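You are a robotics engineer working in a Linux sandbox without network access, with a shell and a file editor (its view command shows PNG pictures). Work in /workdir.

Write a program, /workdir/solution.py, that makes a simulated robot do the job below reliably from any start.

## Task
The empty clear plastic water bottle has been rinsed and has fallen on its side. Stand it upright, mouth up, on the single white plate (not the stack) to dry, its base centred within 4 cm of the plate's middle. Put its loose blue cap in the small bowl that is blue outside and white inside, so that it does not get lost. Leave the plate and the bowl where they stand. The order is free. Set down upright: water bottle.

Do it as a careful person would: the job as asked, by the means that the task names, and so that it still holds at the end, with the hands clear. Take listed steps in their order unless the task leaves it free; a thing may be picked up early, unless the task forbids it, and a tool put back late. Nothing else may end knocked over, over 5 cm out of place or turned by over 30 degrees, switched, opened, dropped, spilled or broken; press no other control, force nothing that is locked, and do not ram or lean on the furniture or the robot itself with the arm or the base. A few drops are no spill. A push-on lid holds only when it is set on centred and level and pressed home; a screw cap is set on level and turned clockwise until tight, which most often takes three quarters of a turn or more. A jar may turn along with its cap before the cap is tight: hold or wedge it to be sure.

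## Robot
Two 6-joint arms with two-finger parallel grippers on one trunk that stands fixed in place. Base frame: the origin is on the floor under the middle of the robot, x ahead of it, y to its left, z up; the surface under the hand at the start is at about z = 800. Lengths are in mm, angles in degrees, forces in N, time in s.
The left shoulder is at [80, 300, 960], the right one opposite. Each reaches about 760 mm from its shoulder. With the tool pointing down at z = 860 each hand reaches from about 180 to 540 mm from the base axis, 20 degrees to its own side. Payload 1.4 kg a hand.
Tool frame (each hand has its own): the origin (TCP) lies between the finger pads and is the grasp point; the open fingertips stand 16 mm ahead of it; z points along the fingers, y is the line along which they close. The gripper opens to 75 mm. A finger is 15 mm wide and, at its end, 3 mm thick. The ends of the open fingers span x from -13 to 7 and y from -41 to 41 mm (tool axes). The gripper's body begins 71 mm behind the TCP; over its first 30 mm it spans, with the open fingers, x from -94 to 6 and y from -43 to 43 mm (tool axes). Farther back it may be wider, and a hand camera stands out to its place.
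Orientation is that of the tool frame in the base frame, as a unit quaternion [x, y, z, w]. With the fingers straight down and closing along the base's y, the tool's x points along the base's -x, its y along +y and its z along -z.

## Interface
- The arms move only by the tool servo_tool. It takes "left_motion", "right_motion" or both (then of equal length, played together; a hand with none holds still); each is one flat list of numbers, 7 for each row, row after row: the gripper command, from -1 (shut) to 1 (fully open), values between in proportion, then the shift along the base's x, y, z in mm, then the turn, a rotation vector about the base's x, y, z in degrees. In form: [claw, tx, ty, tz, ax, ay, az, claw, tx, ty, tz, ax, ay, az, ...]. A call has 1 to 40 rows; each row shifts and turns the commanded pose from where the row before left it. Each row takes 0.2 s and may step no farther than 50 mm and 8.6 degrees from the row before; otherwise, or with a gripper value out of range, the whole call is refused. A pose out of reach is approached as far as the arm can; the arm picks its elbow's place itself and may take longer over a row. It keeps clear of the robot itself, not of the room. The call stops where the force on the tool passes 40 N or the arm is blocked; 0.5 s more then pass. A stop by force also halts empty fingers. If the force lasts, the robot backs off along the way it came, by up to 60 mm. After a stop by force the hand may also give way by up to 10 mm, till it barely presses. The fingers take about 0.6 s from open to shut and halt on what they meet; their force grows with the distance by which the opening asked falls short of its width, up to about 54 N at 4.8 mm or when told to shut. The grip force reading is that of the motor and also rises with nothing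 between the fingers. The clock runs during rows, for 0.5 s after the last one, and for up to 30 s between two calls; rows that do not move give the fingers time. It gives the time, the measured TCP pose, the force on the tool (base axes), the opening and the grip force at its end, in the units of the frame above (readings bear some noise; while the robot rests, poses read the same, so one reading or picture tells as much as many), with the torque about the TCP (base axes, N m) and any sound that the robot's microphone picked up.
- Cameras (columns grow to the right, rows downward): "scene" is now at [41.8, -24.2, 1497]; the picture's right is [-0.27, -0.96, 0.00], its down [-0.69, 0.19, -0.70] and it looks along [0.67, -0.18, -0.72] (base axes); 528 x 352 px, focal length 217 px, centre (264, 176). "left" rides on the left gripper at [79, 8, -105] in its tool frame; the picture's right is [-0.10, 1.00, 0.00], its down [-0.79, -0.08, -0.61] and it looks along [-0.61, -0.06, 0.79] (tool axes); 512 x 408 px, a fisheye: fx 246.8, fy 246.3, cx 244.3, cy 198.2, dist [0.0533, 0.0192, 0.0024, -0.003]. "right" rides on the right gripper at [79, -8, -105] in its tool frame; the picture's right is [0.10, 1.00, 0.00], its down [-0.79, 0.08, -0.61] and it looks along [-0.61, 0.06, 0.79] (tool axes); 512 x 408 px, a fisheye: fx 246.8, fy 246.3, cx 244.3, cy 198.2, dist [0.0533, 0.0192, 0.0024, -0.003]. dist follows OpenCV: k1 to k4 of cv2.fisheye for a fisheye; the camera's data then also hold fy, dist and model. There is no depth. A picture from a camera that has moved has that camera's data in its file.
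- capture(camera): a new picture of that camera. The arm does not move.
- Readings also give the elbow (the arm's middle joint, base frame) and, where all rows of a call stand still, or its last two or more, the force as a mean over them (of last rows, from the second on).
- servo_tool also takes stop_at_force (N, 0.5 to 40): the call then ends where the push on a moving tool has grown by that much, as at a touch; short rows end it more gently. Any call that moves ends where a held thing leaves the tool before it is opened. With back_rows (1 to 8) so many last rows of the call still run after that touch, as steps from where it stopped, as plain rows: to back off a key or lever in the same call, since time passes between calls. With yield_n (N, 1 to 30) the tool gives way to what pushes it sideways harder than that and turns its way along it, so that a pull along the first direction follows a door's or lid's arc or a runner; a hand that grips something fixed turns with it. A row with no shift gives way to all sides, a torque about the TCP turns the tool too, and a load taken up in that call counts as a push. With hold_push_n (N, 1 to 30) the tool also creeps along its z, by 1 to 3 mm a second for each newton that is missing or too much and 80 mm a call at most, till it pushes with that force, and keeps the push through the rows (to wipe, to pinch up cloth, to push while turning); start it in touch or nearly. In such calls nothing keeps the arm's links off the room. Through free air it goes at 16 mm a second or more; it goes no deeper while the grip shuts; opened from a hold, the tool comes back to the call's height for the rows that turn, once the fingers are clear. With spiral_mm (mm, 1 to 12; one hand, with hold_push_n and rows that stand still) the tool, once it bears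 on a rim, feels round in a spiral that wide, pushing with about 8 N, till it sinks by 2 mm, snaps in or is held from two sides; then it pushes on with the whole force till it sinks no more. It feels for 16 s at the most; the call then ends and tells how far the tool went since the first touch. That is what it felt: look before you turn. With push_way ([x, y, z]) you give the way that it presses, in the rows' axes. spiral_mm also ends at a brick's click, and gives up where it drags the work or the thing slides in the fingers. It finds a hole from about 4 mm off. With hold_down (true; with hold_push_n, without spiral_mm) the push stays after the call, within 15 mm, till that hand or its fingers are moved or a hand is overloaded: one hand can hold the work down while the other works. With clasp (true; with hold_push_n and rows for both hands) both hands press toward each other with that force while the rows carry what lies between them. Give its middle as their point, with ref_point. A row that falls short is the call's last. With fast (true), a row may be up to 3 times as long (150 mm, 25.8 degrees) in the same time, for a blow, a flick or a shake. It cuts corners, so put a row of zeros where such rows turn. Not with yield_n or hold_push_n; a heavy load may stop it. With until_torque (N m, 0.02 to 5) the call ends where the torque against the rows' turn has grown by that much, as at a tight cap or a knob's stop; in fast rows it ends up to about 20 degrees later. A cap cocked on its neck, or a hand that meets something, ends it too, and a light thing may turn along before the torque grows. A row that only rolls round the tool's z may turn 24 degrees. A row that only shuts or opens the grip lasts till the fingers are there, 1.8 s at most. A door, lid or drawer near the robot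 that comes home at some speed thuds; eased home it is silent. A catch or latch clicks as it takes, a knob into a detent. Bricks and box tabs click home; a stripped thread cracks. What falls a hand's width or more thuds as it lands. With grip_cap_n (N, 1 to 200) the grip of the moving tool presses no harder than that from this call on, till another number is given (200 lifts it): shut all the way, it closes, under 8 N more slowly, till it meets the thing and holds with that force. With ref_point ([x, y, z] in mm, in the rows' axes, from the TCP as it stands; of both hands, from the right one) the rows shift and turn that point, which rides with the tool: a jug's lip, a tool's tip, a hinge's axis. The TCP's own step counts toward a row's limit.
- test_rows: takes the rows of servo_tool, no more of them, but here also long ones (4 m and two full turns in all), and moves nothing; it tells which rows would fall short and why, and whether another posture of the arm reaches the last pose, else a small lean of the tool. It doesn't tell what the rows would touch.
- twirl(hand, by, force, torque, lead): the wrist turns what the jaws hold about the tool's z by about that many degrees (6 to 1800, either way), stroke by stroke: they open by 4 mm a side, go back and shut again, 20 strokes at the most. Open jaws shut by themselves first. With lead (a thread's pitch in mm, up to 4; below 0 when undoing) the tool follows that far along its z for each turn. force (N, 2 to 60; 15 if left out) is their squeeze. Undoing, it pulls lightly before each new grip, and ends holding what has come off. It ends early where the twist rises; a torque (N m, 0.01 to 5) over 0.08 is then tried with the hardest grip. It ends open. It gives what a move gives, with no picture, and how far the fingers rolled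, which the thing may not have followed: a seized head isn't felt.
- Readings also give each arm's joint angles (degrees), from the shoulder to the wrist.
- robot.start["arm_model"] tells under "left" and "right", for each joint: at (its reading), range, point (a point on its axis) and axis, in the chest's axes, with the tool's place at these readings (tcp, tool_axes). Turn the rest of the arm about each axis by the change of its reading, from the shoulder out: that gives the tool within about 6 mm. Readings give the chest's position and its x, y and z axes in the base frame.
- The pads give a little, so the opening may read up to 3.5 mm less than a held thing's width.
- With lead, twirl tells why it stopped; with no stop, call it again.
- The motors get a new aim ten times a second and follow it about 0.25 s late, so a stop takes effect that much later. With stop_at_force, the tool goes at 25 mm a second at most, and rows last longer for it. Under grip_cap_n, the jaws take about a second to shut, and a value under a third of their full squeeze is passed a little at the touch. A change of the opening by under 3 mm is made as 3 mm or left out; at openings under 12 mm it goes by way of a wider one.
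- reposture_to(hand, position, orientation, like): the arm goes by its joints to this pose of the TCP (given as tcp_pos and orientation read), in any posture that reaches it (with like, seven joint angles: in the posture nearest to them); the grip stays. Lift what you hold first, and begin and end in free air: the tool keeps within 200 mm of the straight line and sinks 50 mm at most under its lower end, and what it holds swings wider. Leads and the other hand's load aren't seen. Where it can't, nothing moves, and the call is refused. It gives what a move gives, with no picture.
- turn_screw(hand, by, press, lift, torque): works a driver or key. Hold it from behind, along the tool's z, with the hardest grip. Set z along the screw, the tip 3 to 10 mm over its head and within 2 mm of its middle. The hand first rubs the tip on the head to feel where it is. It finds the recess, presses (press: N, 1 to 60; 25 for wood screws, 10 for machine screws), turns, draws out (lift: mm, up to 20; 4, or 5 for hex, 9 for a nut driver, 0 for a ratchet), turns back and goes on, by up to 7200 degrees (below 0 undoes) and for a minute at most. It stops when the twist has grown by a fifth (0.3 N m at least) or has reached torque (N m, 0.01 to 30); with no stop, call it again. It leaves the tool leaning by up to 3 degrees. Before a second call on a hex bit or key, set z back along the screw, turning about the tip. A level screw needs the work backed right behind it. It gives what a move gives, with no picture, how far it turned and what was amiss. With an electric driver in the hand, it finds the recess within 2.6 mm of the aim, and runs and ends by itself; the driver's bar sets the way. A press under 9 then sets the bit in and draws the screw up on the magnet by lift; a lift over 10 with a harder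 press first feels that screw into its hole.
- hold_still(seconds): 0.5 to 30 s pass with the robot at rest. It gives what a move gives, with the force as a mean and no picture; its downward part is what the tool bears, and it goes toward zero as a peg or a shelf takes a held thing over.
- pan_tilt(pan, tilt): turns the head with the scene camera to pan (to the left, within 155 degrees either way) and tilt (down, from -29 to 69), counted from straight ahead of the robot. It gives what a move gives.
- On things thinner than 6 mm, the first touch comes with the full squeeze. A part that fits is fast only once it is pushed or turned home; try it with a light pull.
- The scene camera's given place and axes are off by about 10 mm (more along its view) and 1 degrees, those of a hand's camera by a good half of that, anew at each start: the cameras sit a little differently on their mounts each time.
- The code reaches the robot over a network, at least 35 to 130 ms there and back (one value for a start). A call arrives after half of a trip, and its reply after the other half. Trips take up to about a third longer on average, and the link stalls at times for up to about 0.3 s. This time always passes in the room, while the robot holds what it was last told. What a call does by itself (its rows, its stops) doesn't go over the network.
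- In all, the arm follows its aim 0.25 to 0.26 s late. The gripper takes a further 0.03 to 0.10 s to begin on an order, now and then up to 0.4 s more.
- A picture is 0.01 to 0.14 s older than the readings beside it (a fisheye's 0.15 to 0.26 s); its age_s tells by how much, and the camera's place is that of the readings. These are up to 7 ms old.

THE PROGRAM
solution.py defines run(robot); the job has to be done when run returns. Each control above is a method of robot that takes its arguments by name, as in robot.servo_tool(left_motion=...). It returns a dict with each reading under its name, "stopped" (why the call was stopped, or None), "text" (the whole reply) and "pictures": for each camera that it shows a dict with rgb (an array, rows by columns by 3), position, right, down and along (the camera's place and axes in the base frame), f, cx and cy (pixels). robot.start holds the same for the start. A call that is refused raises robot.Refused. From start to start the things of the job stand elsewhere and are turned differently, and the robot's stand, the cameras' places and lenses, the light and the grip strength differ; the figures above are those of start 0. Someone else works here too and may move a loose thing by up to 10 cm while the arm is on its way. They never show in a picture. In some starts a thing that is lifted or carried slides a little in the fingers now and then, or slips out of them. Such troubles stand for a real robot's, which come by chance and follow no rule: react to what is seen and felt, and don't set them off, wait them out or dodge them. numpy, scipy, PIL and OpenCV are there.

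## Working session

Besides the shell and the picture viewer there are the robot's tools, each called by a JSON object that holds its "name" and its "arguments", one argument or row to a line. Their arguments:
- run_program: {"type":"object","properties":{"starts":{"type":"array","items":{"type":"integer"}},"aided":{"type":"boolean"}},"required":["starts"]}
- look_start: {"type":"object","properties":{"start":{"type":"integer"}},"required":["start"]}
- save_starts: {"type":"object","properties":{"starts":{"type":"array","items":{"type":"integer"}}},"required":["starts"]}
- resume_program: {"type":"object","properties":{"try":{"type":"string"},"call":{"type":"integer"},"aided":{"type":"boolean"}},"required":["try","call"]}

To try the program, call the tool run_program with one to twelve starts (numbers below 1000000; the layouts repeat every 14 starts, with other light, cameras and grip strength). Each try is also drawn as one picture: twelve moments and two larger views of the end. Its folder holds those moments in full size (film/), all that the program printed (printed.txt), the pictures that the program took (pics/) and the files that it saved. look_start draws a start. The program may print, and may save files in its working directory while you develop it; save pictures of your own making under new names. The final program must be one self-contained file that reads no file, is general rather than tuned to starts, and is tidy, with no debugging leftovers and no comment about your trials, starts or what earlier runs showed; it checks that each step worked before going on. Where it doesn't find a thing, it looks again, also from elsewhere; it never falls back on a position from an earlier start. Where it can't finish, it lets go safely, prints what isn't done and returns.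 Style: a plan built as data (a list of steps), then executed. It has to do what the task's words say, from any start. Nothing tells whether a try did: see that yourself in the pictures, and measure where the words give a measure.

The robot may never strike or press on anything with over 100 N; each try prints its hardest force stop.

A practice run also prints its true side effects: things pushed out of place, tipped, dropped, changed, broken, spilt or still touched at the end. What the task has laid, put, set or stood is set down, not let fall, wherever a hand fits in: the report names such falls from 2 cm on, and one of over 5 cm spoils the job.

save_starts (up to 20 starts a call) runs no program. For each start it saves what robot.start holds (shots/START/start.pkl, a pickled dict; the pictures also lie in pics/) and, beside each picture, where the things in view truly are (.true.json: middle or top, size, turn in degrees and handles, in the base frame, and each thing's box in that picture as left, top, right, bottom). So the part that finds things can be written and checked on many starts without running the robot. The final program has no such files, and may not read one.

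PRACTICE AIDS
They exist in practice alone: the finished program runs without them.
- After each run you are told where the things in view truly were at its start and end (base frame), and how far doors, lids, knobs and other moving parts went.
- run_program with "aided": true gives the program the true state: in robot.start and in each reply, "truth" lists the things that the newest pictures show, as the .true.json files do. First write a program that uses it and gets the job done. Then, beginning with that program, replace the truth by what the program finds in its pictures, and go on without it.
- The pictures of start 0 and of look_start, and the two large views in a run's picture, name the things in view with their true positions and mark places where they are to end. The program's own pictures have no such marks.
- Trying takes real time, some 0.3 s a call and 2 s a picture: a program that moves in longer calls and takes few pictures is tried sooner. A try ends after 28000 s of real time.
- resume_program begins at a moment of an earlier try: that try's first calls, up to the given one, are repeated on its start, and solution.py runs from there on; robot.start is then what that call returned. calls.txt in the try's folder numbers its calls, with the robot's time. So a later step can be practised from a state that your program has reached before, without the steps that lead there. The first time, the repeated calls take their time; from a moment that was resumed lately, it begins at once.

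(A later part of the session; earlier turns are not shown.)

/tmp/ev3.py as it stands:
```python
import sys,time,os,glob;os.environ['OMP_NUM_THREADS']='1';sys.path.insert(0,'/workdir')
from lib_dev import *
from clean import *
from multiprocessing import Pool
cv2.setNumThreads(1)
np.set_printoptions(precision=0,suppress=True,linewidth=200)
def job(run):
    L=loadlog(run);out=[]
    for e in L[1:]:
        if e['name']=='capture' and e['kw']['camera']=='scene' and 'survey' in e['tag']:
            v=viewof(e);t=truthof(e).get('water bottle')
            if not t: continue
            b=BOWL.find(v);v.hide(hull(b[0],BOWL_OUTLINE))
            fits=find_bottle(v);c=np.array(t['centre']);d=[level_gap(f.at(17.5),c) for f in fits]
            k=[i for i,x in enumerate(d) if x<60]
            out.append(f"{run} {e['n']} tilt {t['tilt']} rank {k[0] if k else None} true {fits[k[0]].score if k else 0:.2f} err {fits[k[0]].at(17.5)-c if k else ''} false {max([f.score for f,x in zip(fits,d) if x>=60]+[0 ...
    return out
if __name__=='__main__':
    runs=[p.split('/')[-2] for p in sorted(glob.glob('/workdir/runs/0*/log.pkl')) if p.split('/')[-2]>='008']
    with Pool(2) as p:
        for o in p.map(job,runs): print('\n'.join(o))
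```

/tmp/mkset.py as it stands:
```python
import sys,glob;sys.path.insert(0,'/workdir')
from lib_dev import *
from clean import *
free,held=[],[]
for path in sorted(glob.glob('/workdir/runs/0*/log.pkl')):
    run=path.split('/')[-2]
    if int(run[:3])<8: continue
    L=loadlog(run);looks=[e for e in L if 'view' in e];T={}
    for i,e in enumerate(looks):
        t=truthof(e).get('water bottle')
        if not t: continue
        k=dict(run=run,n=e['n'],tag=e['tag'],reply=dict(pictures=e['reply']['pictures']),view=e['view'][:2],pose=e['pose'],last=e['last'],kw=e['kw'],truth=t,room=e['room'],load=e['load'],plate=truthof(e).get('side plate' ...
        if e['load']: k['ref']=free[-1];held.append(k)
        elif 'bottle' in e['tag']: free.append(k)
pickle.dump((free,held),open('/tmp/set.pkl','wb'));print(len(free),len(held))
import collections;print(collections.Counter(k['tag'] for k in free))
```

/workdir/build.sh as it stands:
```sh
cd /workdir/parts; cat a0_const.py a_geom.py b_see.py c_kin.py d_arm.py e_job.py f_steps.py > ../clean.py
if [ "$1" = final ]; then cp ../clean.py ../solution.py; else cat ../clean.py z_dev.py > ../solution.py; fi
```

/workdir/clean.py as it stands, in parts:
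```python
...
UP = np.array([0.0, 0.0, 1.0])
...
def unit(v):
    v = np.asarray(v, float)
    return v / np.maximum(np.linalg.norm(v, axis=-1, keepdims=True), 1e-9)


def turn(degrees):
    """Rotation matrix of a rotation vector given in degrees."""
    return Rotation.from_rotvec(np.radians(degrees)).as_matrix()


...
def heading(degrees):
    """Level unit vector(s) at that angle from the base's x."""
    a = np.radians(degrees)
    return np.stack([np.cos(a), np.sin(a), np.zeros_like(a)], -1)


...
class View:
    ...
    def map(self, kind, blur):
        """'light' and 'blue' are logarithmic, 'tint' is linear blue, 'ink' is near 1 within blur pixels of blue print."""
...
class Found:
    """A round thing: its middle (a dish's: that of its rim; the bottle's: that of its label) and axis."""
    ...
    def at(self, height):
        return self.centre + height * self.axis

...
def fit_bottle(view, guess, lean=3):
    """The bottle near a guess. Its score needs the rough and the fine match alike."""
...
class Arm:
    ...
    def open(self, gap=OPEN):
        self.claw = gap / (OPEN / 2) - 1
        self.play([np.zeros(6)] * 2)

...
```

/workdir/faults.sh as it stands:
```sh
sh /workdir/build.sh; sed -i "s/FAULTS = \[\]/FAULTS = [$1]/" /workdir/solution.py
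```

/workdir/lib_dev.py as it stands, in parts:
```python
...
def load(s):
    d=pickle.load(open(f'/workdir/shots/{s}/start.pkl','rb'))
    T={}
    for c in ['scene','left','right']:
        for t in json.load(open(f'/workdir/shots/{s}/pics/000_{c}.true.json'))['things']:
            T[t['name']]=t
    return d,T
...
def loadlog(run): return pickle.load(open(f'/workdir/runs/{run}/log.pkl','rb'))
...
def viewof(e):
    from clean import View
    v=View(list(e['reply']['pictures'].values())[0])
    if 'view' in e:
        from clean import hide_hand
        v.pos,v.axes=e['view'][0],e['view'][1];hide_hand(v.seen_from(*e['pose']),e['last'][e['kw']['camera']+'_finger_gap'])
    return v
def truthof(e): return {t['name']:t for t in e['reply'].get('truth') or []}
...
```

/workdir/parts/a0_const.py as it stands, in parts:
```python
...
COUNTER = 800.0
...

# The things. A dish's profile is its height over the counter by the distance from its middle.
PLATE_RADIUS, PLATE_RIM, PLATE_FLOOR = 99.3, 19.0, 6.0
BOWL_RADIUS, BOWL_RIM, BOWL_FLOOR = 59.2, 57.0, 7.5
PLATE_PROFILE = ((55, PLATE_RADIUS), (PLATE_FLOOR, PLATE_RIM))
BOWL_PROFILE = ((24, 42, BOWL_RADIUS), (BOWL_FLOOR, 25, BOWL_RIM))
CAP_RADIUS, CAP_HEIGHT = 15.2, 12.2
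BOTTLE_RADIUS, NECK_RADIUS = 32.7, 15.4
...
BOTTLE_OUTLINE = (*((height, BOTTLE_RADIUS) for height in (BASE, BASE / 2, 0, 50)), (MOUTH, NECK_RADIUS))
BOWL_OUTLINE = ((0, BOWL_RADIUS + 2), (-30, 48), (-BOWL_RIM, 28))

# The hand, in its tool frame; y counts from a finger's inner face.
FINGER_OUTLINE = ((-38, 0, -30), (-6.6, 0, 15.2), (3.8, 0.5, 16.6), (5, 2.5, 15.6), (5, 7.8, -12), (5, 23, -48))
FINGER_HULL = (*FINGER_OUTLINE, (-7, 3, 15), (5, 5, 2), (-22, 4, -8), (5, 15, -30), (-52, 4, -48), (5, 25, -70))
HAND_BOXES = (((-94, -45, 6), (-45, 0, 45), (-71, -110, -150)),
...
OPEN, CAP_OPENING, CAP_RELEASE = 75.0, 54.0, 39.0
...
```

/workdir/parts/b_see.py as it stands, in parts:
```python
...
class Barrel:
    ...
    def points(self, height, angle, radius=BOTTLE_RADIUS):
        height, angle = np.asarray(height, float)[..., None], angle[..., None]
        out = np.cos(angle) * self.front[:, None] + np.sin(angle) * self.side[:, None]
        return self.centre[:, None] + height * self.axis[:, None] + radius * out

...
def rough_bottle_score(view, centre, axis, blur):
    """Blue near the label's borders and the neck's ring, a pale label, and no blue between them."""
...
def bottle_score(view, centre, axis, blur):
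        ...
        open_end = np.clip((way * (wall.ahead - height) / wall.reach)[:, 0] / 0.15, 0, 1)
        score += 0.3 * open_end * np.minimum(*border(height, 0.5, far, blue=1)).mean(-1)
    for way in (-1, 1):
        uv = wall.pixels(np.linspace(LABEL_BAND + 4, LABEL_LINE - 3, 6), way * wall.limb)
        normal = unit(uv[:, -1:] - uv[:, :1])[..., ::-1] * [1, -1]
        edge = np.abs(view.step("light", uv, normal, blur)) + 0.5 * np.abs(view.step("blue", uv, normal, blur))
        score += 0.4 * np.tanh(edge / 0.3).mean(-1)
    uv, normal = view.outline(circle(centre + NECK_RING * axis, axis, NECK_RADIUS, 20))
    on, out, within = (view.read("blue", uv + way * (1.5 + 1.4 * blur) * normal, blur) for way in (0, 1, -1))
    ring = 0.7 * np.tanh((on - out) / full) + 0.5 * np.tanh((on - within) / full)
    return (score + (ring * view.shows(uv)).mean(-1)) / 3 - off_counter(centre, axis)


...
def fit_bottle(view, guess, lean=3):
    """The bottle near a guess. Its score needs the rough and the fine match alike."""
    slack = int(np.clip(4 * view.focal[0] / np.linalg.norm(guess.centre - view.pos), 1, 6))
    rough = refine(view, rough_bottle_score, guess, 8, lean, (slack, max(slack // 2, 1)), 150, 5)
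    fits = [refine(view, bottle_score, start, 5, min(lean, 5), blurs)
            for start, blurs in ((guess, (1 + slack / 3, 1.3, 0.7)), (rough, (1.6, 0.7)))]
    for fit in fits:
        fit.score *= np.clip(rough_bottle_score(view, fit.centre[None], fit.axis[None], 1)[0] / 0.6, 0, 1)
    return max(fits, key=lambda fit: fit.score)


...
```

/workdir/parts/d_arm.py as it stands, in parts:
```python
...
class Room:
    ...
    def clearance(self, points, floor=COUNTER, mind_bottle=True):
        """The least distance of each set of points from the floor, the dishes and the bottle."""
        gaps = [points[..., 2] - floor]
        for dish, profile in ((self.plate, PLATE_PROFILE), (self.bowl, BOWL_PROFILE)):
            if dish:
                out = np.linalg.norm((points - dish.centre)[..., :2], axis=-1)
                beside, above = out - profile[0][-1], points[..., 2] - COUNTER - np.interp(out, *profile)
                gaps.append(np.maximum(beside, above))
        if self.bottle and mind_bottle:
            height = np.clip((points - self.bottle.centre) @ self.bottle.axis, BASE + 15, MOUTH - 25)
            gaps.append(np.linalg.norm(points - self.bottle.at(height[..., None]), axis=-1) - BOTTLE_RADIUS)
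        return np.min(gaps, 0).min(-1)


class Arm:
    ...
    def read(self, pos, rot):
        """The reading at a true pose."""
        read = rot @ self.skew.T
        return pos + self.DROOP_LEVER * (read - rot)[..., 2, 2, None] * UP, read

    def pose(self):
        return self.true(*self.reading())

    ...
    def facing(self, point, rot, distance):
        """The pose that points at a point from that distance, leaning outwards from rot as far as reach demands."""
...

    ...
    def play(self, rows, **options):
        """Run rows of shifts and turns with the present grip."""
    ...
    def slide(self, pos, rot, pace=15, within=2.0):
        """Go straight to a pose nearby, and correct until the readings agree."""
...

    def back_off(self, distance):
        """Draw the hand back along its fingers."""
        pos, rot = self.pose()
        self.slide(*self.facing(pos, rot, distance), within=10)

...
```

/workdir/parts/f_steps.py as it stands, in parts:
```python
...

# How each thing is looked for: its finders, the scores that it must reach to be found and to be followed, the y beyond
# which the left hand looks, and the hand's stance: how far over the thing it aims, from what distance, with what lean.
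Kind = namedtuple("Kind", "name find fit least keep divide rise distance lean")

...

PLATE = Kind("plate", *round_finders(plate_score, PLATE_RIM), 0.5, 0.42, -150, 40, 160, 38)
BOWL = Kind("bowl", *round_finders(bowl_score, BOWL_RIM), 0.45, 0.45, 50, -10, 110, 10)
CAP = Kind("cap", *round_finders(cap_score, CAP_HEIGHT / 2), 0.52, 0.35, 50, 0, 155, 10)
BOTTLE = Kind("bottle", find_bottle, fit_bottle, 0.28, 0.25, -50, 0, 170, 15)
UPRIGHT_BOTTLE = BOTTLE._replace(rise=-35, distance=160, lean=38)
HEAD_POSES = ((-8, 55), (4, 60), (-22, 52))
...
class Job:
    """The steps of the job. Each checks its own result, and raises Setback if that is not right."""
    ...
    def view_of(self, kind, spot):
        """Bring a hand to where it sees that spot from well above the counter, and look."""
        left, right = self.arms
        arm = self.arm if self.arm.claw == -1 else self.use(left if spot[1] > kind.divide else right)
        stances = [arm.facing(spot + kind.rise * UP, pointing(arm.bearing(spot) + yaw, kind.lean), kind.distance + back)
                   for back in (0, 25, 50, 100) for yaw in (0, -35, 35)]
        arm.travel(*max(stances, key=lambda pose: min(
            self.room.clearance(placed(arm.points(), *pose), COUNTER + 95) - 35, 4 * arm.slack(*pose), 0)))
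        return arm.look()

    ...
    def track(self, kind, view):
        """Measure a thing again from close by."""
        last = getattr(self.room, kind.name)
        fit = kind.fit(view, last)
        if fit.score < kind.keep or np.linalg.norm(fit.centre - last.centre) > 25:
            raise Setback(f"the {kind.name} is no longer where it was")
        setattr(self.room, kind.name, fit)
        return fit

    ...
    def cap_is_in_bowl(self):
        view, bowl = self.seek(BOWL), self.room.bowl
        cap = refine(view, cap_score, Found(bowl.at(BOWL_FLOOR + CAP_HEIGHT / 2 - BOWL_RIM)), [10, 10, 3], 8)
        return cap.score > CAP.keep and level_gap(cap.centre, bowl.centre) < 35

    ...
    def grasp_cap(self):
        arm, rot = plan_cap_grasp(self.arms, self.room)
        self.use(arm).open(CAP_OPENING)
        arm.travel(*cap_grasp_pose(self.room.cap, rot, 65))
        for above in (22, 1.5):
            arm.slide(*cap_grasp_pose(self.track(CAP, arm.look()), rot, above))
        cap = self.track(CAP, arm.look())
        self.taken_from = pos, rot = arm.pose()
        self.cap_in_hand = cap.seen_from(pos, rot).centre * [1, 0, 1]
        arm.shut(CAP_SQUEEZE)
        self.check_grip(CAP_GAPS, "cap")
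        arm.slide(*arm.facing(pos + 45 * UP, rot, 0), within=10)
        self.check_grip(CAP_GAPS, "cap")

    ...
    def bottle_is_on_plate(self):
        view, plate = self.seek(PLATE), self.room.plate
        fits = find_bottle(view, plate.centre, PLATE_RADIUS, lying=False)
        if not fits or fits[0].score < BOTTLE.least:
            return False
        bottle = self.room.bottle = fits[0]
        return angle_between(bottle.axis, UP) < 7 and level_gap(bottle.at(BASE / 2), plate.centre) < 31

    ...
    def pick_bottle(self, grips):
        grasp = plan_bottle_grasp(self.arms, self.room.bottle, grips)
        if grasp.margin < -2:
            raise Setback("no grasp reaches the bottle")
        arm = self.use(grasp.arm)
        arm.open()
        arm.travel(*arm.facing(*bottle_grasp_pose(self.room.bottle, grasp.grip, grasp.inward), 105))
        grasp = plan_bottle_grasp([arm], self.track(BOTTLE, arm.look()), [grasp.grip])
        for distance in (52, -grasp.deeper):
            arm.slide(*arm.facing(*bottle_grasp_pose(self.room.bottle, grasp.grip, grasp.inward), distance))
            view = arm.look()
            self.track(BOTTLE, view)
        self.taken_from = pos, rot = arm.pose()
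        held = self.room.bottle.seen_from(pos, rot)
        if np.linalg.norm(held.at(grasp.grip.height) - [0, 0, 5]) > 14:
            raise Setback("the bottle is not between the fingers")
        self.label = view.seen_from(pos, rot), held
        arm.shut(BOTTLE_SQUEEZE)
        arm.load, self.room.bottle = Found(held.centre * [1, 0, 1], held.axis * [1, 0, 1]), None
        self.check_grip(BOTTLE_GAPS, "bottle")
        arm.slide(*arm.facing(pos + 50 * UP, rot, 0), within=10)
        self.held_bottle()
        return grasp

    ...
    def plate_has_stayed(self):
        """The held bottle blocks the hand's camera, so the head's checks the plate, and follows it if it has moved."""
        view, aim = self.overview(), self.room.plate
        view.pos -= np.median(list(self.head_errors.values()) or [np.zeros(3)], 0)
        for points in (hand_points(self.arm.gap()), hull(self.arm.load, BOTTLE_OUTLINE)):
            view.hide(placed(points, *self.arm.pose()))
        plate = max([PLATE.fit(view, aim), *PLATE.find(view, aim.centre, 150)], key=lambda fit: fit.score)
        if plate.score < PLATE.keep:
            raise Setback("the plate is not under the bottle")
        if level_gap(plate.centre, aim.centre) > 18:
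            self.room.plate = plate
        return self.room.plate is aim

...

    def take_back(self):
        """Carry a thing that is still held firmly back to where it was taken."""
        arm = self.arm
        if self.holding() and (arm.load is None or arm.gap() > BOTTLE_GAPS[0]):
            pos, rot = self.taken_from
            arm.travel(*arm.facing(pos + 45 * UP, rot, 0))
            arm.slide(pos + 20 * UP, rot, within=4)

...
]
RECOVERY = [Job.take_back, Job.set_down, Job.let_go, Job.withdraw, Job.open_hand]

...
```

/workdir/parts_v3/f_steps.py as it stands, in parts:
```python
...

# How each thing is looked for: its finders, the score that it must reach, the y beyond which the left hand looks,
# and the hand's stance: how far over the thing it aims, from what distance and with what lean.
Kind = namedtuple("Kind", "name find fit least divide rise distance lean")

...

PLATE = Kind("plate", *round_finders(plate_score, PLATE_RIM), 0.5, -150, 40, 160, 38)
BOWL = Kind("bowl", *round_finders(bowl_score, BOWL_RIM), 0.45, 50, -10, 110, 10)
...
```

View /tmp/m.png

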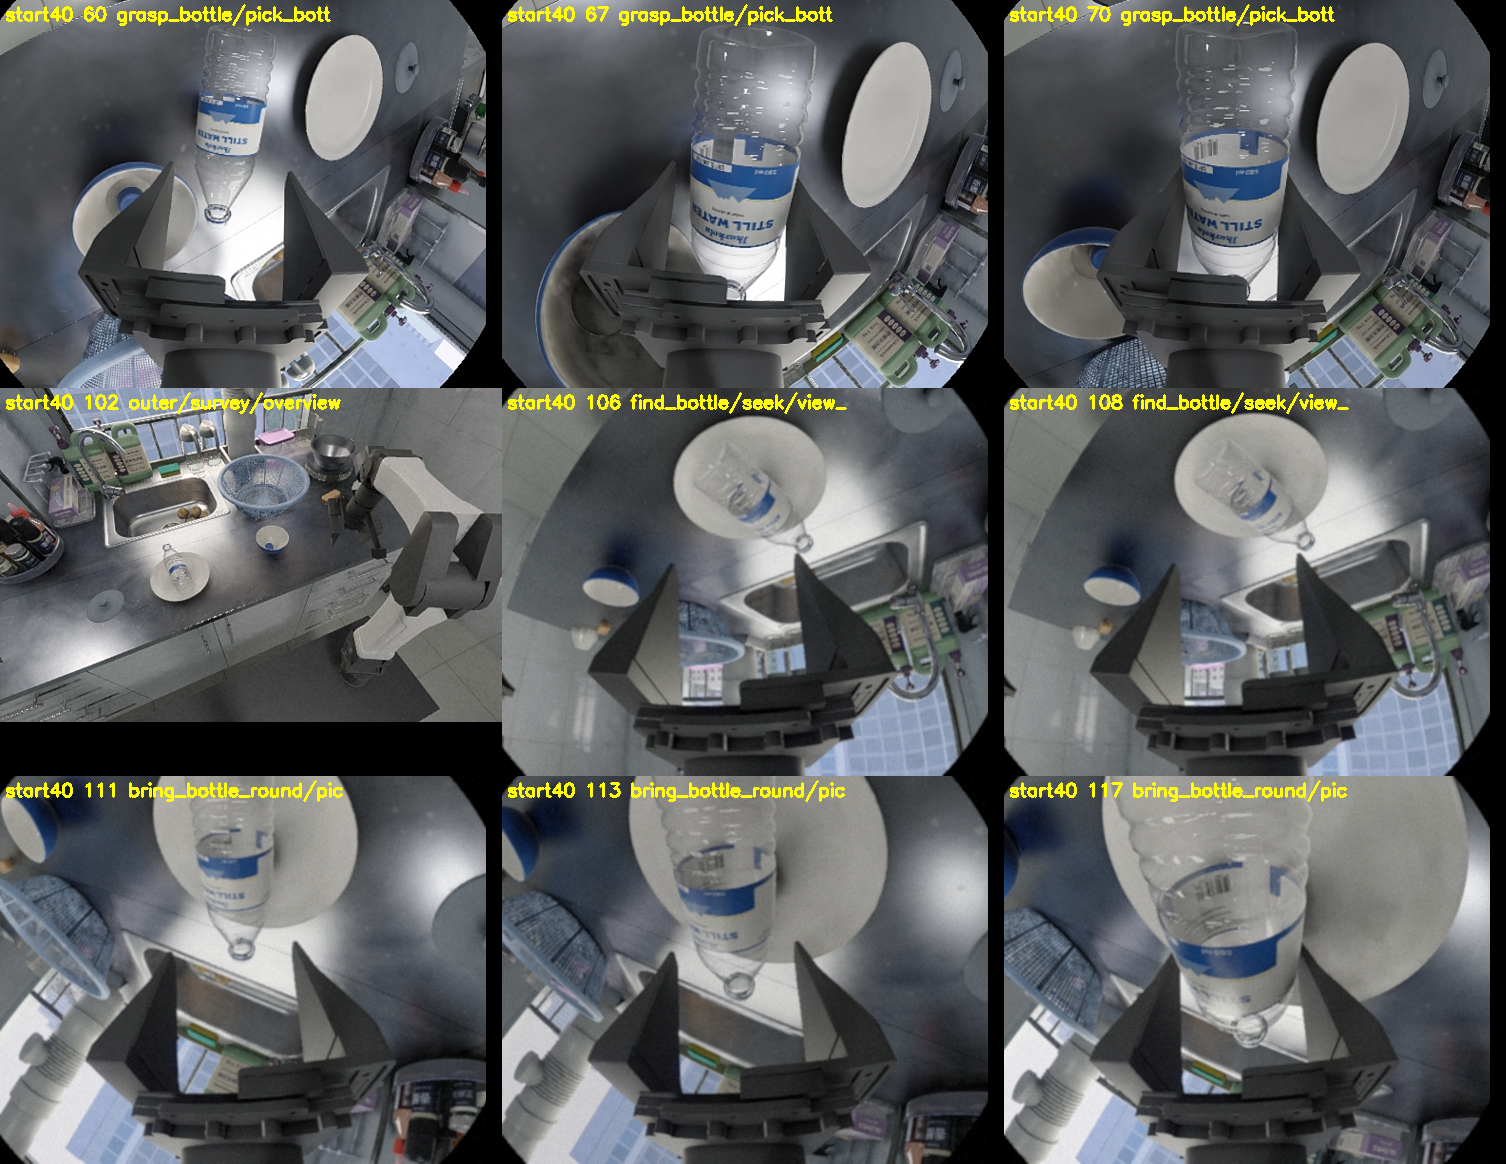

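```bash
cd /workdir && sed -i "s/if int(run\[:3\])<8: continue/if int(run[:3])<8 or (run[:3]=='012' and run[-2:] not in ('44','49')): continue/" /tmp/mkset.py && python3 /tmp/mkset.py; python3 /tmp/h3.py 013_start40:108,111,113,117,131,133
```

```text
351 177
Counter({'bottle_is_on_plate/seek/view_of': 116, 'grasp_bottle/pick_bottle': 81, 'find_bottle/seek/view_of': 71, 'grasp_bottle': 60, 'bring_bottle_round/pick_bottle': 21, 'bring_bottle_round/find_bottle/seek/view_of': 2})
013_start40 108 0.16 [-23.36  -4.15  -2.95] 90.2 90
   rough band line ring pale clear [0.] [0.67] [0.] [0.95] [0.92]
+line [0.28] +far [0.26] +sides [0.47] ring [0.01]
013_start40 111 0.38 [ 2.59 -0.22 -1.2 ] 88.5 90
   rough band line ring pale clear [0.68] [0.26] [0.46] [1.] [1.]
+line [0.7] +far [0.74] +sides [1.04] ring [0.11]
013_start40 113 0.38 [ 0.87 -3.13  0.82] 88.0 90
   rough band line ring pale clear [0.71] [0.3] [0.35] [0.99] [0.97]
+line [0.59] +far [0.67] +sides [1.04] ring [0.09]
013_start40 117 0.38 [ 0.56 -1.58 -2.2 ] 88.2 90
   rough band line ring pale clear [0.77] [0.07] [0.12] [0.72] [0.99]
+line [0.47] +far [0.57] +sides [1.1] ring [0.05]
013_start40 131 0.35 [ 0.66 -3.31  0.61] 88.0 90
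   rough band line ring pale clear [0.68] [0.25] [0.31] [1.] [0.96]
+line [0.6] +far [0.65] +sides [0.95] ring [0.09]
013_start40 133 0.33 [-2.34 -1.93  3.93] 87.6 90
   rough band line ring pale clear [0.73] [0.] [0.2] [0.78] [0.98]
+line [0.41] +far [0.51] +sides [0.96] ring [0.03]
```

View /tmp/m.png

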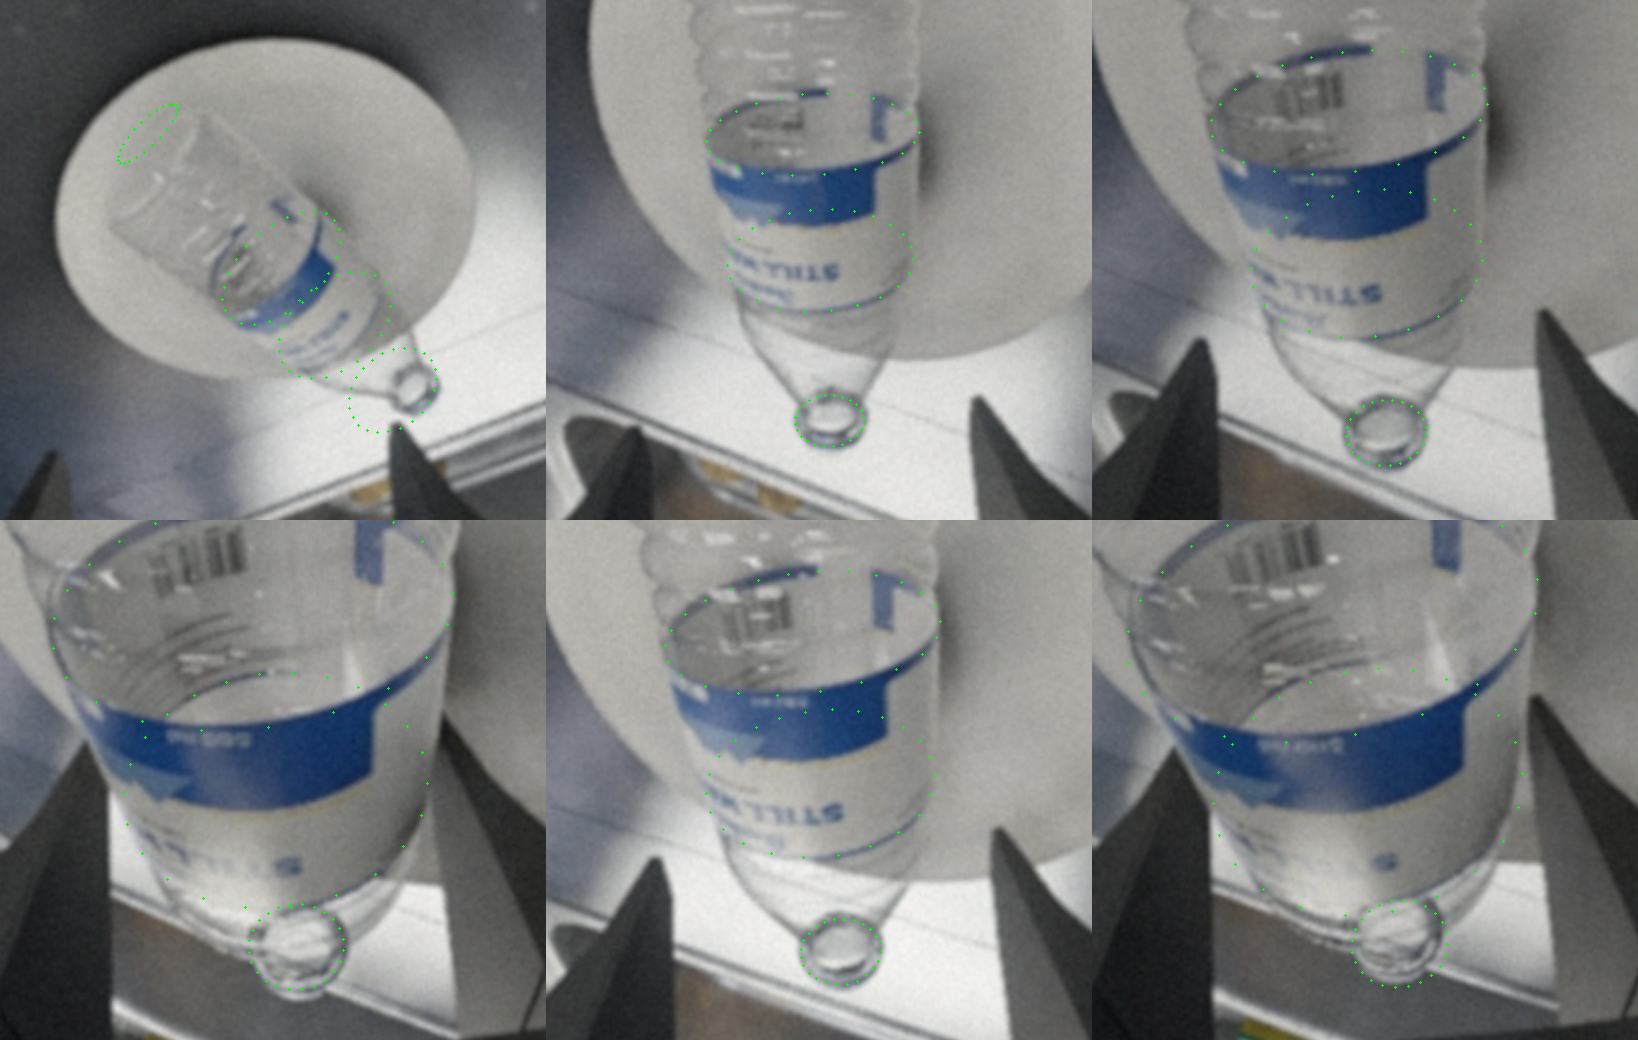

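```bash
cd /workdir && cat > /tmp/ev7.py <<'E'
import sys,time,os;os.environ['OMP_NUM_THREADS']='1';sys.path.insert(0,'/workdir')
from lib_dev import *
from clean import *
from multiprocessing import Pool
cv2.setNumThreads(1)
np.set_printoptions(precision=2,suppress=True,linewidth=200)
free,held=pickle.load(open('/tmp/set.pkl','rb'))
def job(i):
    e=free[i];v=viewof(e);t=e['truth'];c=np.array(t['centre']);rng=np.random.default_rng(i)
    g=Found(**e['room']['bottle']);hd=unit(g.axis*[1,1,0]);ax=hd*np.sin(np.radians(t['tilt']))+UP*np.cos(np.radians(t['tilt']))
    off=np.array([*(g.at(17.5)-c)[:2],0]).clip(-10,10)
    true=Found(c+off-17.5*ax,ax)
    f=fit_bottle(v,Found(true.centre+rng.normal(0,3,3),ax+np.radians(rng.normal(0,1.5,3))))
    junk=[]
    for k in range(2):
        d=rng.uniform(25,90)*heading(rng.uniform(0,360));w=Found(true.centre+d,turn(UP*rng.normal(0,10))@ax)
        j=fit_bottle(v,w)
        if np.linalg.norm(j.centre-w.centre)<25 and np.linalg.norm(j.centre-f.centre)>12: junk.append((j.score,round(np.linalg.norm(j.centre-f.centre))))
    return e['run'],e['n'],f.score,junk
if __name__=='__main__':
    idx=[i for i,e in enumerate(free) if 'seek' not in e['tag']]
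    with Pool(2) as p: R=p.map(job,idx)
    print('true',np.sort([r[2] for r in R])[:30]);J=sorted([j for r in R for j in r[3]])
    print('junk',len(J),[(round(float(a),2),b) for a,b in J[-25:]])
    print([(r[0],r[1],round(float(r[2]),2)) for r in R if r[2]<0.33])
E
time python3 /tmp/ev7.py; time python3 /tmp/ev.py seek
```

```text
true [0.19 0.19 0.19 0.19 0.19 0.27 0.27 0.28 0.33 0.36 0.36 0.37 0.38 0.49 0.51 0.53 0.54 0.54 0.56 0.56 0.57 0.57 0.57 0.57 0.58 0.58 0.59 0.59 0.59 0.6 ]
junk 144 [(0.08, 33), (0.09, 82), (0.1, 48), (0.1, 50), (0.1, 49), (0.1, 47), (0.1, 55), (0.1, 51), (0.1, 20), (0.11, 37), (0.11, 57), (0.12, 59), (0.12, 49), (0.13, 49), (0.15, 54), (0.16, 52), (0.17, 50), (0.18, 57), (0.21, 51), (0.23, 50), (0.23, 52), (0.26, 50), (0.3, 53), (0.31, 52), (0.34, 12)]
[('008_start1', 43, 0.19), ('013_start40', 117, 0.19), ('013_start40', 131, 0.27), ('013_start40', 133, 0.19), ('013_start40', 154, 0.28), ('013_start40', 156, 0.19), ('013_start40', 181, 0.27), ('013_start40', 183, 0.19)]
nobottle 53 [0.13, 0.13, 0.14, 0.15, 0.21]
check 63 score q [0.65, 0.68, 0.82] z -1.9+-2.8 tilt 1.3+-0.6 xy 5.9 false [0.56, 0.6, 0.65, 0.69]
    008_start1 79 0.87 z 8.8 tilt 1.4 xy 11.1
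    008_start6 64 0.87 z 11.2 tilt 0.8 xy 10.5
find 73 score q [0.24, 0.27, 0.66] z -1.1+-2.8 tilt -0.1+-0.9 xy 5.2 false [0.33, 0.35, 0.36, 0.47]
    010_start29 35 0.19 z -10.6 tilt -10.5 xy 23.9
    010_start35 69 0.12 z 5.1 tilt -26.8 xy 73.9
    010_start35 71 0.82 z 2.9 tilt 3.6 xy 14.8
    010_start35 74 0.34 z -10.5 tilt -2.7 xy 9.4
    010_start35 152 0.28 z 1.0 tilt 0.5 xy 7.1
    010_start35 154 0.31 z -0.0 tilt 0.5 xy 5.5
    010_start35 157 0.12 z 1.9 tilt 9.0 xy 49.4
    013_start40 106 0.24 z -5.2 tilt 0.8 xy 4.0
    013_start40 108 0.30 z -5.2 tilt 1.0 xy 3.6
    013_start40 126 0.30 z -4.5 tilt 1.0 xy 3.0
    013_start40 146 0.26 z -3.6 tilt 1.0 xy 3.2
    013_start40 148 0.29 z -4.5 tilt 0.4 xy 4.3
    013_start40 165 0.25 z -5.4 tilt 0.3 xy 3.2
    013_start40 167 0.27 z -5.7 tilt 1.3 xy 2.5
    013_start40 169 0.26 z -5.8 tilt -0.1 xy 4.1
    013_start40 175 0.32 z -3.4 tilt 0.7 xy 3.3
154 s
real	1m15.728s
user	2m23.520s
sys	0m2.315s

real	2m34.111s
user	4m57.380s
sys	0m2.519s
```

```bash
cd /workdir && cp parts/b_see.py /tmp/b_see_before.py && python3 - <<'E'
def sub(p,a,b):
    s=open('parts/'+p).read();assert s.count(a)==1,(p,a,s.count(a));open('parts/'+p,'w').write(s.replace(a,b))
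sub('b_see.py','''    on, out, within = (view.read("blue", uv + way * (1.5 + 1.4 * blur) * normal, blur) for way in (0, 1, -1))
    ring = 0.7 * np.tanh((on - out) / full) + 0.5 * np.tanh((on - within) / full)
''','''    across = np.stack([uv + way * (1.5 + 1.4 * blur) * normal for way in (0, 1, -1)])
    (on, out, within), light = view.read("blue", across, blur), view.read("light", across, blur)
    on = on + 0.5 * np.maximum(light[1:].min(0) - light[0], 0)
    ring = 0.7 * np.tanh((on - out) / full) + 0.5 * np.tanh((on - within) / full)
''')
sub('b_see.py','''        fit.score *= np.clip(rough_bottle_score(view, fit.centre[None], fit.axis[None], 1)[0] / 0.6, 0, 1)''','''        fit.score *= np.clip(rough_bottle_score(view, fit.centre[None], fit.axis[None], 1)[0] / 0.5, 0, 1)''')
E
sh build.sh; python3 /tmp/ev7.py; python3 /tmp/ev.py seek; python3 /tmp/ev3.py | tail -25
```

```text
true [0.2  0.22 0.24 0.24 0.25 0.35 0.35 0.35 0.4  0.4  0.41 0.42 0.42 0.49 0.51 0.53 0.54 0.56 0.57 0.57 0.57 0.58 0.59 0.59 0.59 0.59 0.6  0.61 0.62 0.62]
junk 143 [(0.12, 48), (0.12, 50), (0.12, 47), (0.12, 55), (0.12, 80), (0.13, 49), (0.13, 37), (0.14, 58), (0.14, 82), (0.14, 54), (0.14, 60), (0.15, 49), (0.17, 20), (0.18, 54), (0.19, 52), (0.2, 50), (0.22, 57), (0.22, 29), (0.26, 51), (0.27, 50), (0.28, 52), (0.31, 50), (0.33, 53), (0.34, 12), (0.35, 53)]
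[('008_start1', 43, 0.24), ('013_start40', 117, 0.25), ('013_start40', 133, 0.2), ('013_start40', 156, 0.24), ('013_start40', 183, 0.22)]
nobottle 53 [0.21, 0.21, 0.23, 0.24, 0.32]
check 63 score q [0.69, 0.73, 0.85] z -2.0+-2.8 tilt 1.3+-0.7 xy 5.9 false [0.62, 0.67, 0.7, 0.73]
    008_start1 79 0.91 z 8.7 tilt 1.4 xy 11.2
    008_start6 64 0.89 z 11.2 tilt 0.7 xy 10.4
find 73 score q [0.25, 0.35, 0.7] z -1.3+-3.0 tilt -0.3+-1.5 xy 5.6 false [0.4, 0.42, 0.43, 0.51]
    010_start29 35 0.25 z -9.1 tilt -10.0 xy 25.9
    010_start35 69 0.15 z 5.1 tilt -26.8 xy 73.9
    010_start35 71 0.83 z 2.9 tilt 3.6 xy 14.6
    010_start35 74 0.44 z -9.3 tilt -2.4 xy 9.2
    010_start35 152 0.33 z -0.2 tilt 0.3 xy 6.2
    010_start35 154 0.34 z -0.0 tilt 0.5 xy 5.6
    010_start35 157 0.14 z 1.9 tilt 9.0 xy 49.4
    013_start40 106 0.31 z -6.0 tilt 0.4 xy 3.8
    013_start40 165 0.35 z -5.9 tilt 0.3 xy 3.9
    013_start40 169 0.35 z -5.5 tilt -0.0 xy 3.7
160 s
012_start49 143 tilt 0 rank 0 true 0.77 err [ 13.   5. -50.] false 0.32
013_start40 4 tilt 106 rank 0 true 0.58 err [  3.  -5. -11.] false 0.37
013_start40 52 tilt 90 rank 0 true 0.40 err [-2. 39. 13.] false 0.18
013_start40 102 tilt 90 rank 3 true 0.19 err [-18. -14.  74.] false 0.40
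013_start40 122 tilt 90 rank 9 true 0.12 err [-52. -13.  72.] false 0.39
013_start40 139 tilt 90 rank 7 true 0.12 err [-59.  -9.  72.] false 0.42
013_start40 161 tilt 90 rank 9 true 0.11 err [-56. -18.  73.] false 0.46
013_start42 4 tilt 89 rank 0 true 0.83 err [ 9. 18. -3.] false 0.17
013_start42 25 tilt 89 rank 0 true 0.65 err [ 4. 19. -2.] false 0.19
013_start42 37 tilt 89 rank 0 true 0.94 err [12. 12. -2.] false 0.18
013_start42 49 tilt 89 rank 0 true 0.78 err [ 9. 17. -2.] false 0.20
013_start45 4 tilt 91 rank 0 true 0.98 err [6. 8. 1.] false 0.36
013_start45 55 tilt 0 rank 0 true 0.54 err [ 9.  5. -5.] false 0.36
013_start49 4 tilt 106 rank 0 true 0.91 err [ 4.  4. -9.] false 0.18
013_start49 27 tilt 106 rank 0 true 0.76 err [ 3.  4. -4.] false 0.28
013_start50 4 tilt 90 rank 0 true 0.57 err [11. -6. -1.] false 0.41
013_start50 24 tilt 90 rank 0 true 0.66 err [ 5. -4. -0.] false 0.18
013_start52 4 tilt 79 rank 0 true 0.76 err [  6.   4. -11.] false 0.24
013_start52 25 tilt 79 rank 0 true 0.67 err [  7.   3. -12.] false 0.18
013_start53 4 tilt 91 rank 0 true 1.03 err [11. -8. 12.] false 0.20
013_start53 54 tilt 90 rank 0 true 0.88 err [ 25. -12.   0.] false 0.27
013_start54 4 tilt 106 rank 0 true 0.95 err [  5.  12. -10.] false 0.18
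013_start54 62 tilt 85 rank 0 true 1.07 err [ 6. 16. -9.] false 0.23
013_start55 4 tilt 91 rank 0 true 0.80 err [39. 28.  4.] false 0.20
013_start55 25 tilt 91 rank 0 true 0.96 err [20. 31. 16.] false 0.25
```

```bash
cd /workdir && cp /tmp/b_see_before.py parts/b_see.py && python3 - <<'E'
def sub(p,a,b):
    s=open('parts/'+p).read();assert s.count(a)==1,(p,a,s.count(a));open('parts/'+p,'w').write(s.replace(a,b))
sub('a0_const.py','''# The things. A dish's profile is its height over the counter by the distance from its middle.
PLATE_RADIUS, PLATE_RIM, PLATE_FLOOR = 99.3, 19.0, 6.0
BOWL_RADIUS, BOWL_RIM, BOWL_FLOOR = 59.2, 57.0, 7.5
PLATE_PROFILE = ((55, PLATE_RADIUS), (PLATE_FLOOR, PLATE_RIM))
BOWL_PROFILE = ((24, 42, BOWL_RADIUS), (BOWL_FLOOR, 25, BOWL_RIM))
''','''# The things. A dish's rim and floor are heights over the counter; an outline gives the radius at several heights.
PLATE_RADIUS, PLATE_WELL, PLATE_RIM, PLATE_FLOOR = 99.3, 55.0, 19.0, 6.0
BOWL_RADIUS, BOWL_RIM, BOWL_FLOOR = 59.2, 57.0, 7.5
BOWL_OUTLINE = ((-BOWL_RIM, 28), (-30, 48), (0, BOWL_RADIUS + 2))
''')
sub('a0_const.py','''BOWL_OUTLINE = ((0, BOWL_RADIUS + 2), (-30, 48), (-BOWL_RIM, 28))
''','')
sub('d_arm.py','''        for dish, profile in ((self.plate, PLATE_PROFILE), (self.bowl, BOWL_PROFILE)):
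            if dish:
                out = np.linalg.norm((points - dish.centre)[..., :2], axis=-1)
                beside, above = out - profile[0][-1], points[..., 2] - COUNTER - np.interp(out, *profile)
                gaps.append(np.maximum(beside, above))
''','''        if self.plate:
            out = np.linalg.norm((points - self.plate.centre)[..., :2], axis=-1)
            face = COUNTER + np.interp(out, (PLATE_WELL, PLATE_RADIUS), (PLATE_FLOOR, PLATE_RIM))
            gaps.append(np.maximum(out - PLATE_RADIUS, points[..., 2] - face))
        if self.bowl:
            out = np.linalg.norm((points - self.bowl.centre)[..., :2], axis=-1)
            above = points[..., 2] - COUNTER - BOWL_RIM
            gaps.append(np.maximum(out - np.interp(above, *np.transpose(BOWL_OUTLINE)), above))
''')
sub('a0_const.py','''FINGER_HULL = (*FINGER_OUTLINE, (-7, 3, 15), (5, 5, 2), (-22, 4, -8), (5, 15, -30), (-52, 4, -48), (5, 25, -70))''',
'''FINGER_HULL = (*FINGER_OUTLINE, (-7, 3, 15), (5, 5, 2), (-22, 4, -8), (5, 15, -30), (-16, 10, -30), (-52, 4, -48),
               (-24, 16, -48), (5, 25, -70), (-28, 20, -70))''')
sub('f_steps.py','''# How each thing is looked for: its finders, the scores that it must reach to be found and to be followed, the y beyond
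# which the left hand looks, and the hand's stance: how far over the thing it aims, from what distance, with what lean.
Kind = namedtuple("Kind", "name find fit least keep divide rise distance lean")''','''# How each thing is looked for: its finders, the score that it must reach, the y beyond which the left hand looks,
# and the hand's stance: how far over the thing it aims, from what distance and with what lean.
Kind = namedtuple("Kind", "name find fit least divide rise distance lean")''')
s=open('parts/f_steps.py').read()
s=s.replace('0.5, 0.42, -150','0.5, -150').replace('0.45, 0.45, 50','0.45, 50').replace('0.52, 0.35, 50','0.52, 50').replace('0.28, 0.25, -50','0.25, -50')
s=s.replace('if fit.score < kind.keep or','if fit.score < 0.45 * last.score or').replace('PLATE.keep','0.85 * PLATE.least').replace('CAP.keep','0.7 * CAP.least')
open('parts/f_steps.py','w').write(s)
sub('f_steps.py','''        if not fits or fits[0].score < BOTTLE.least:
            return False''','''        if not fits or fits[0].score < UPRIGHT_BOTTLE.least:
            return False''')
sub('f_steps.py','BOTTLE._replace(rise=-35,','BOTTLE._replace(least=0.35, rise=-35,')
sub('f_steps.py','''    def take_back(self):''','''    def settle(self):
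        self.arm.play([np.zeros(6)] * 6)

    def take_back(self):''')
sub('f_steps.py','RECOVERY = [Job.take_back,','RECOVERY = [Job.settle, Job.take_back,')
E
sh build.sh; python3 - <<'E'
import sys,glob;sys.path.insert(0,'/workdir')
from lib_dev import *
# any displacement of things that the robot had not yet touched
for path in sorted(glob.glob('/workdir/runs/0*/log.pkl')):
    run=path.split('/')[-2]
    if int(run[:3])<8: continue
    L=loadlog(run);T={}
    for e in L:
        for k,t in truthof(e).items():
            c=np.array(t['centre'])
            if k in T and np.linalg.norm(T[k]-c)>15:
                if (k=='water bottle' and 'bottle' not in e['tag'] and 'survey' not in e['tag'] and e['tag'].split('/')[0] not in('take_back','set_down','let_go','withdraw','open_hand')) or (k=='lid' and 'cap' not in e['tag']) or k not in('water bottle','lid','bottle cap'): print(run,e.get('n'),e['tag'][:30],k,T[k],c)
            T[k]=c
E
```

```text
009_start26 49 recover water bottle [527.  36. 914.] [524. 137. 850.]
009_start26 64 recover water bottle [547. 141. 834.] [731. 187. 832.]
009_start26 64 recover side plate [535.  38. 827.] [529.  32. 810.]
009_start26 65 recover water bottle [731. 187. 832.] [608. 156. 832.]
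013_start40 64 grasp_bottle/pick_bottle lid [ 535. -305.  814.] [ 530. -283.  821.]
013_start40 64 grasp_bottle/pick_bottle rice bowl [ 534. -305.  829.] [ 529. -281.  840.]
013_start40 69 grasp_bottle/pick_bottle lid [ 532. -288.  820.] [ 535. -302.  814.]
013_start40 69 grasp_bottle/pick_bottle rice bowl [ 532. -288.  840.] [ 538. -314.  829.]
013_start40 114 bring_bottle_round/pick_bottle potato [923. -69. 675.] [ 943. -148.  670.]
013_start40 118 withdraw potato [ 943. -148.  670.] [923. -69. 675.]
013_start40 132 bring_bottle_round/pick_bottle potato [923. -69. 675.] [ 943. -148.  670.]
013_start40 134 withdraw potato [ 943. -148.  670.] [923. -69. 675.]
013_start40 155 bring_bottle_round/pick_bottle potato [923. -69. 675.] [ 943. -148.  670.]
013_start40 179 bring_bottle_round/pick_bottle potato [ 943. -148.  670.] [923. -69. 675.]
013_start40 182 bring_bottle_round/pick_bottle potato [923. -69. 675.] [ 943. -148.  670.]
013_start40 184 withdraw potato [ 943. -148.  670.] [923. -69. 675.]
013_start42 33 withdraw lid [ 450. -248.  865.] [ 448. -242.  806.]
```

```bash
cd /workdir && python3 - <<'E'
def sub(p,a,b):
    s=open('parts/'+p).read();assert s.count(a)==1,(p,a,s.count(a));open('parts/'+p,'w').write(s.replace(a,b))
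sub('d_arm.py','''    def back_off(self, distance):''','''    def lift(self, height):
        pos, rot = self.pose()
        self.slide(*self.facing(pos + height * UP, rot, 0), within=10)

    def back_off(self, distance):''')
sub('f_steps.py','''        arm.slide(*arm.facing(pos + 45 * UP, rot, 0), within=10)
''','''        arm.lift(45)
''')
sub('f_steps.py','''        arm = self.arm
        arm.open(CAP_RELEASE)
        pos, rot = arm.pose()
        arm.slide(*arm.facing(pos + 75 * UP, rot, 0), within=10)
        arm.open()
''','''        self.arm.open(CAP_RELEASE)
        self.arm.lift(75)
        self.arm.open()
''')
sub('f_steps.py','''        arm.slide(*arm.facing(pos + 50 * UP, rot, 0), within=10)
''','''        arm.lift(50)
''')
sub('f_steps.py','''            pos, rot = self.taken_from
''','''            pos, rot = self.taken_from
            arm.lift(np.clip(COUNTER + 90 - arm.pose()[0][2], 5, 75))
''')
E
sh faults.sh "'move:grasp_cap:cap','move:carry_cap:bowl','move:grasp_bottle:bottle','move:turn_bottle:plate','move:turn_bottle:plate','move:find_bottle:bottle','move:grasp_bottle:plate'" && python3 -c "import solution"
```

```text
(no output)
```

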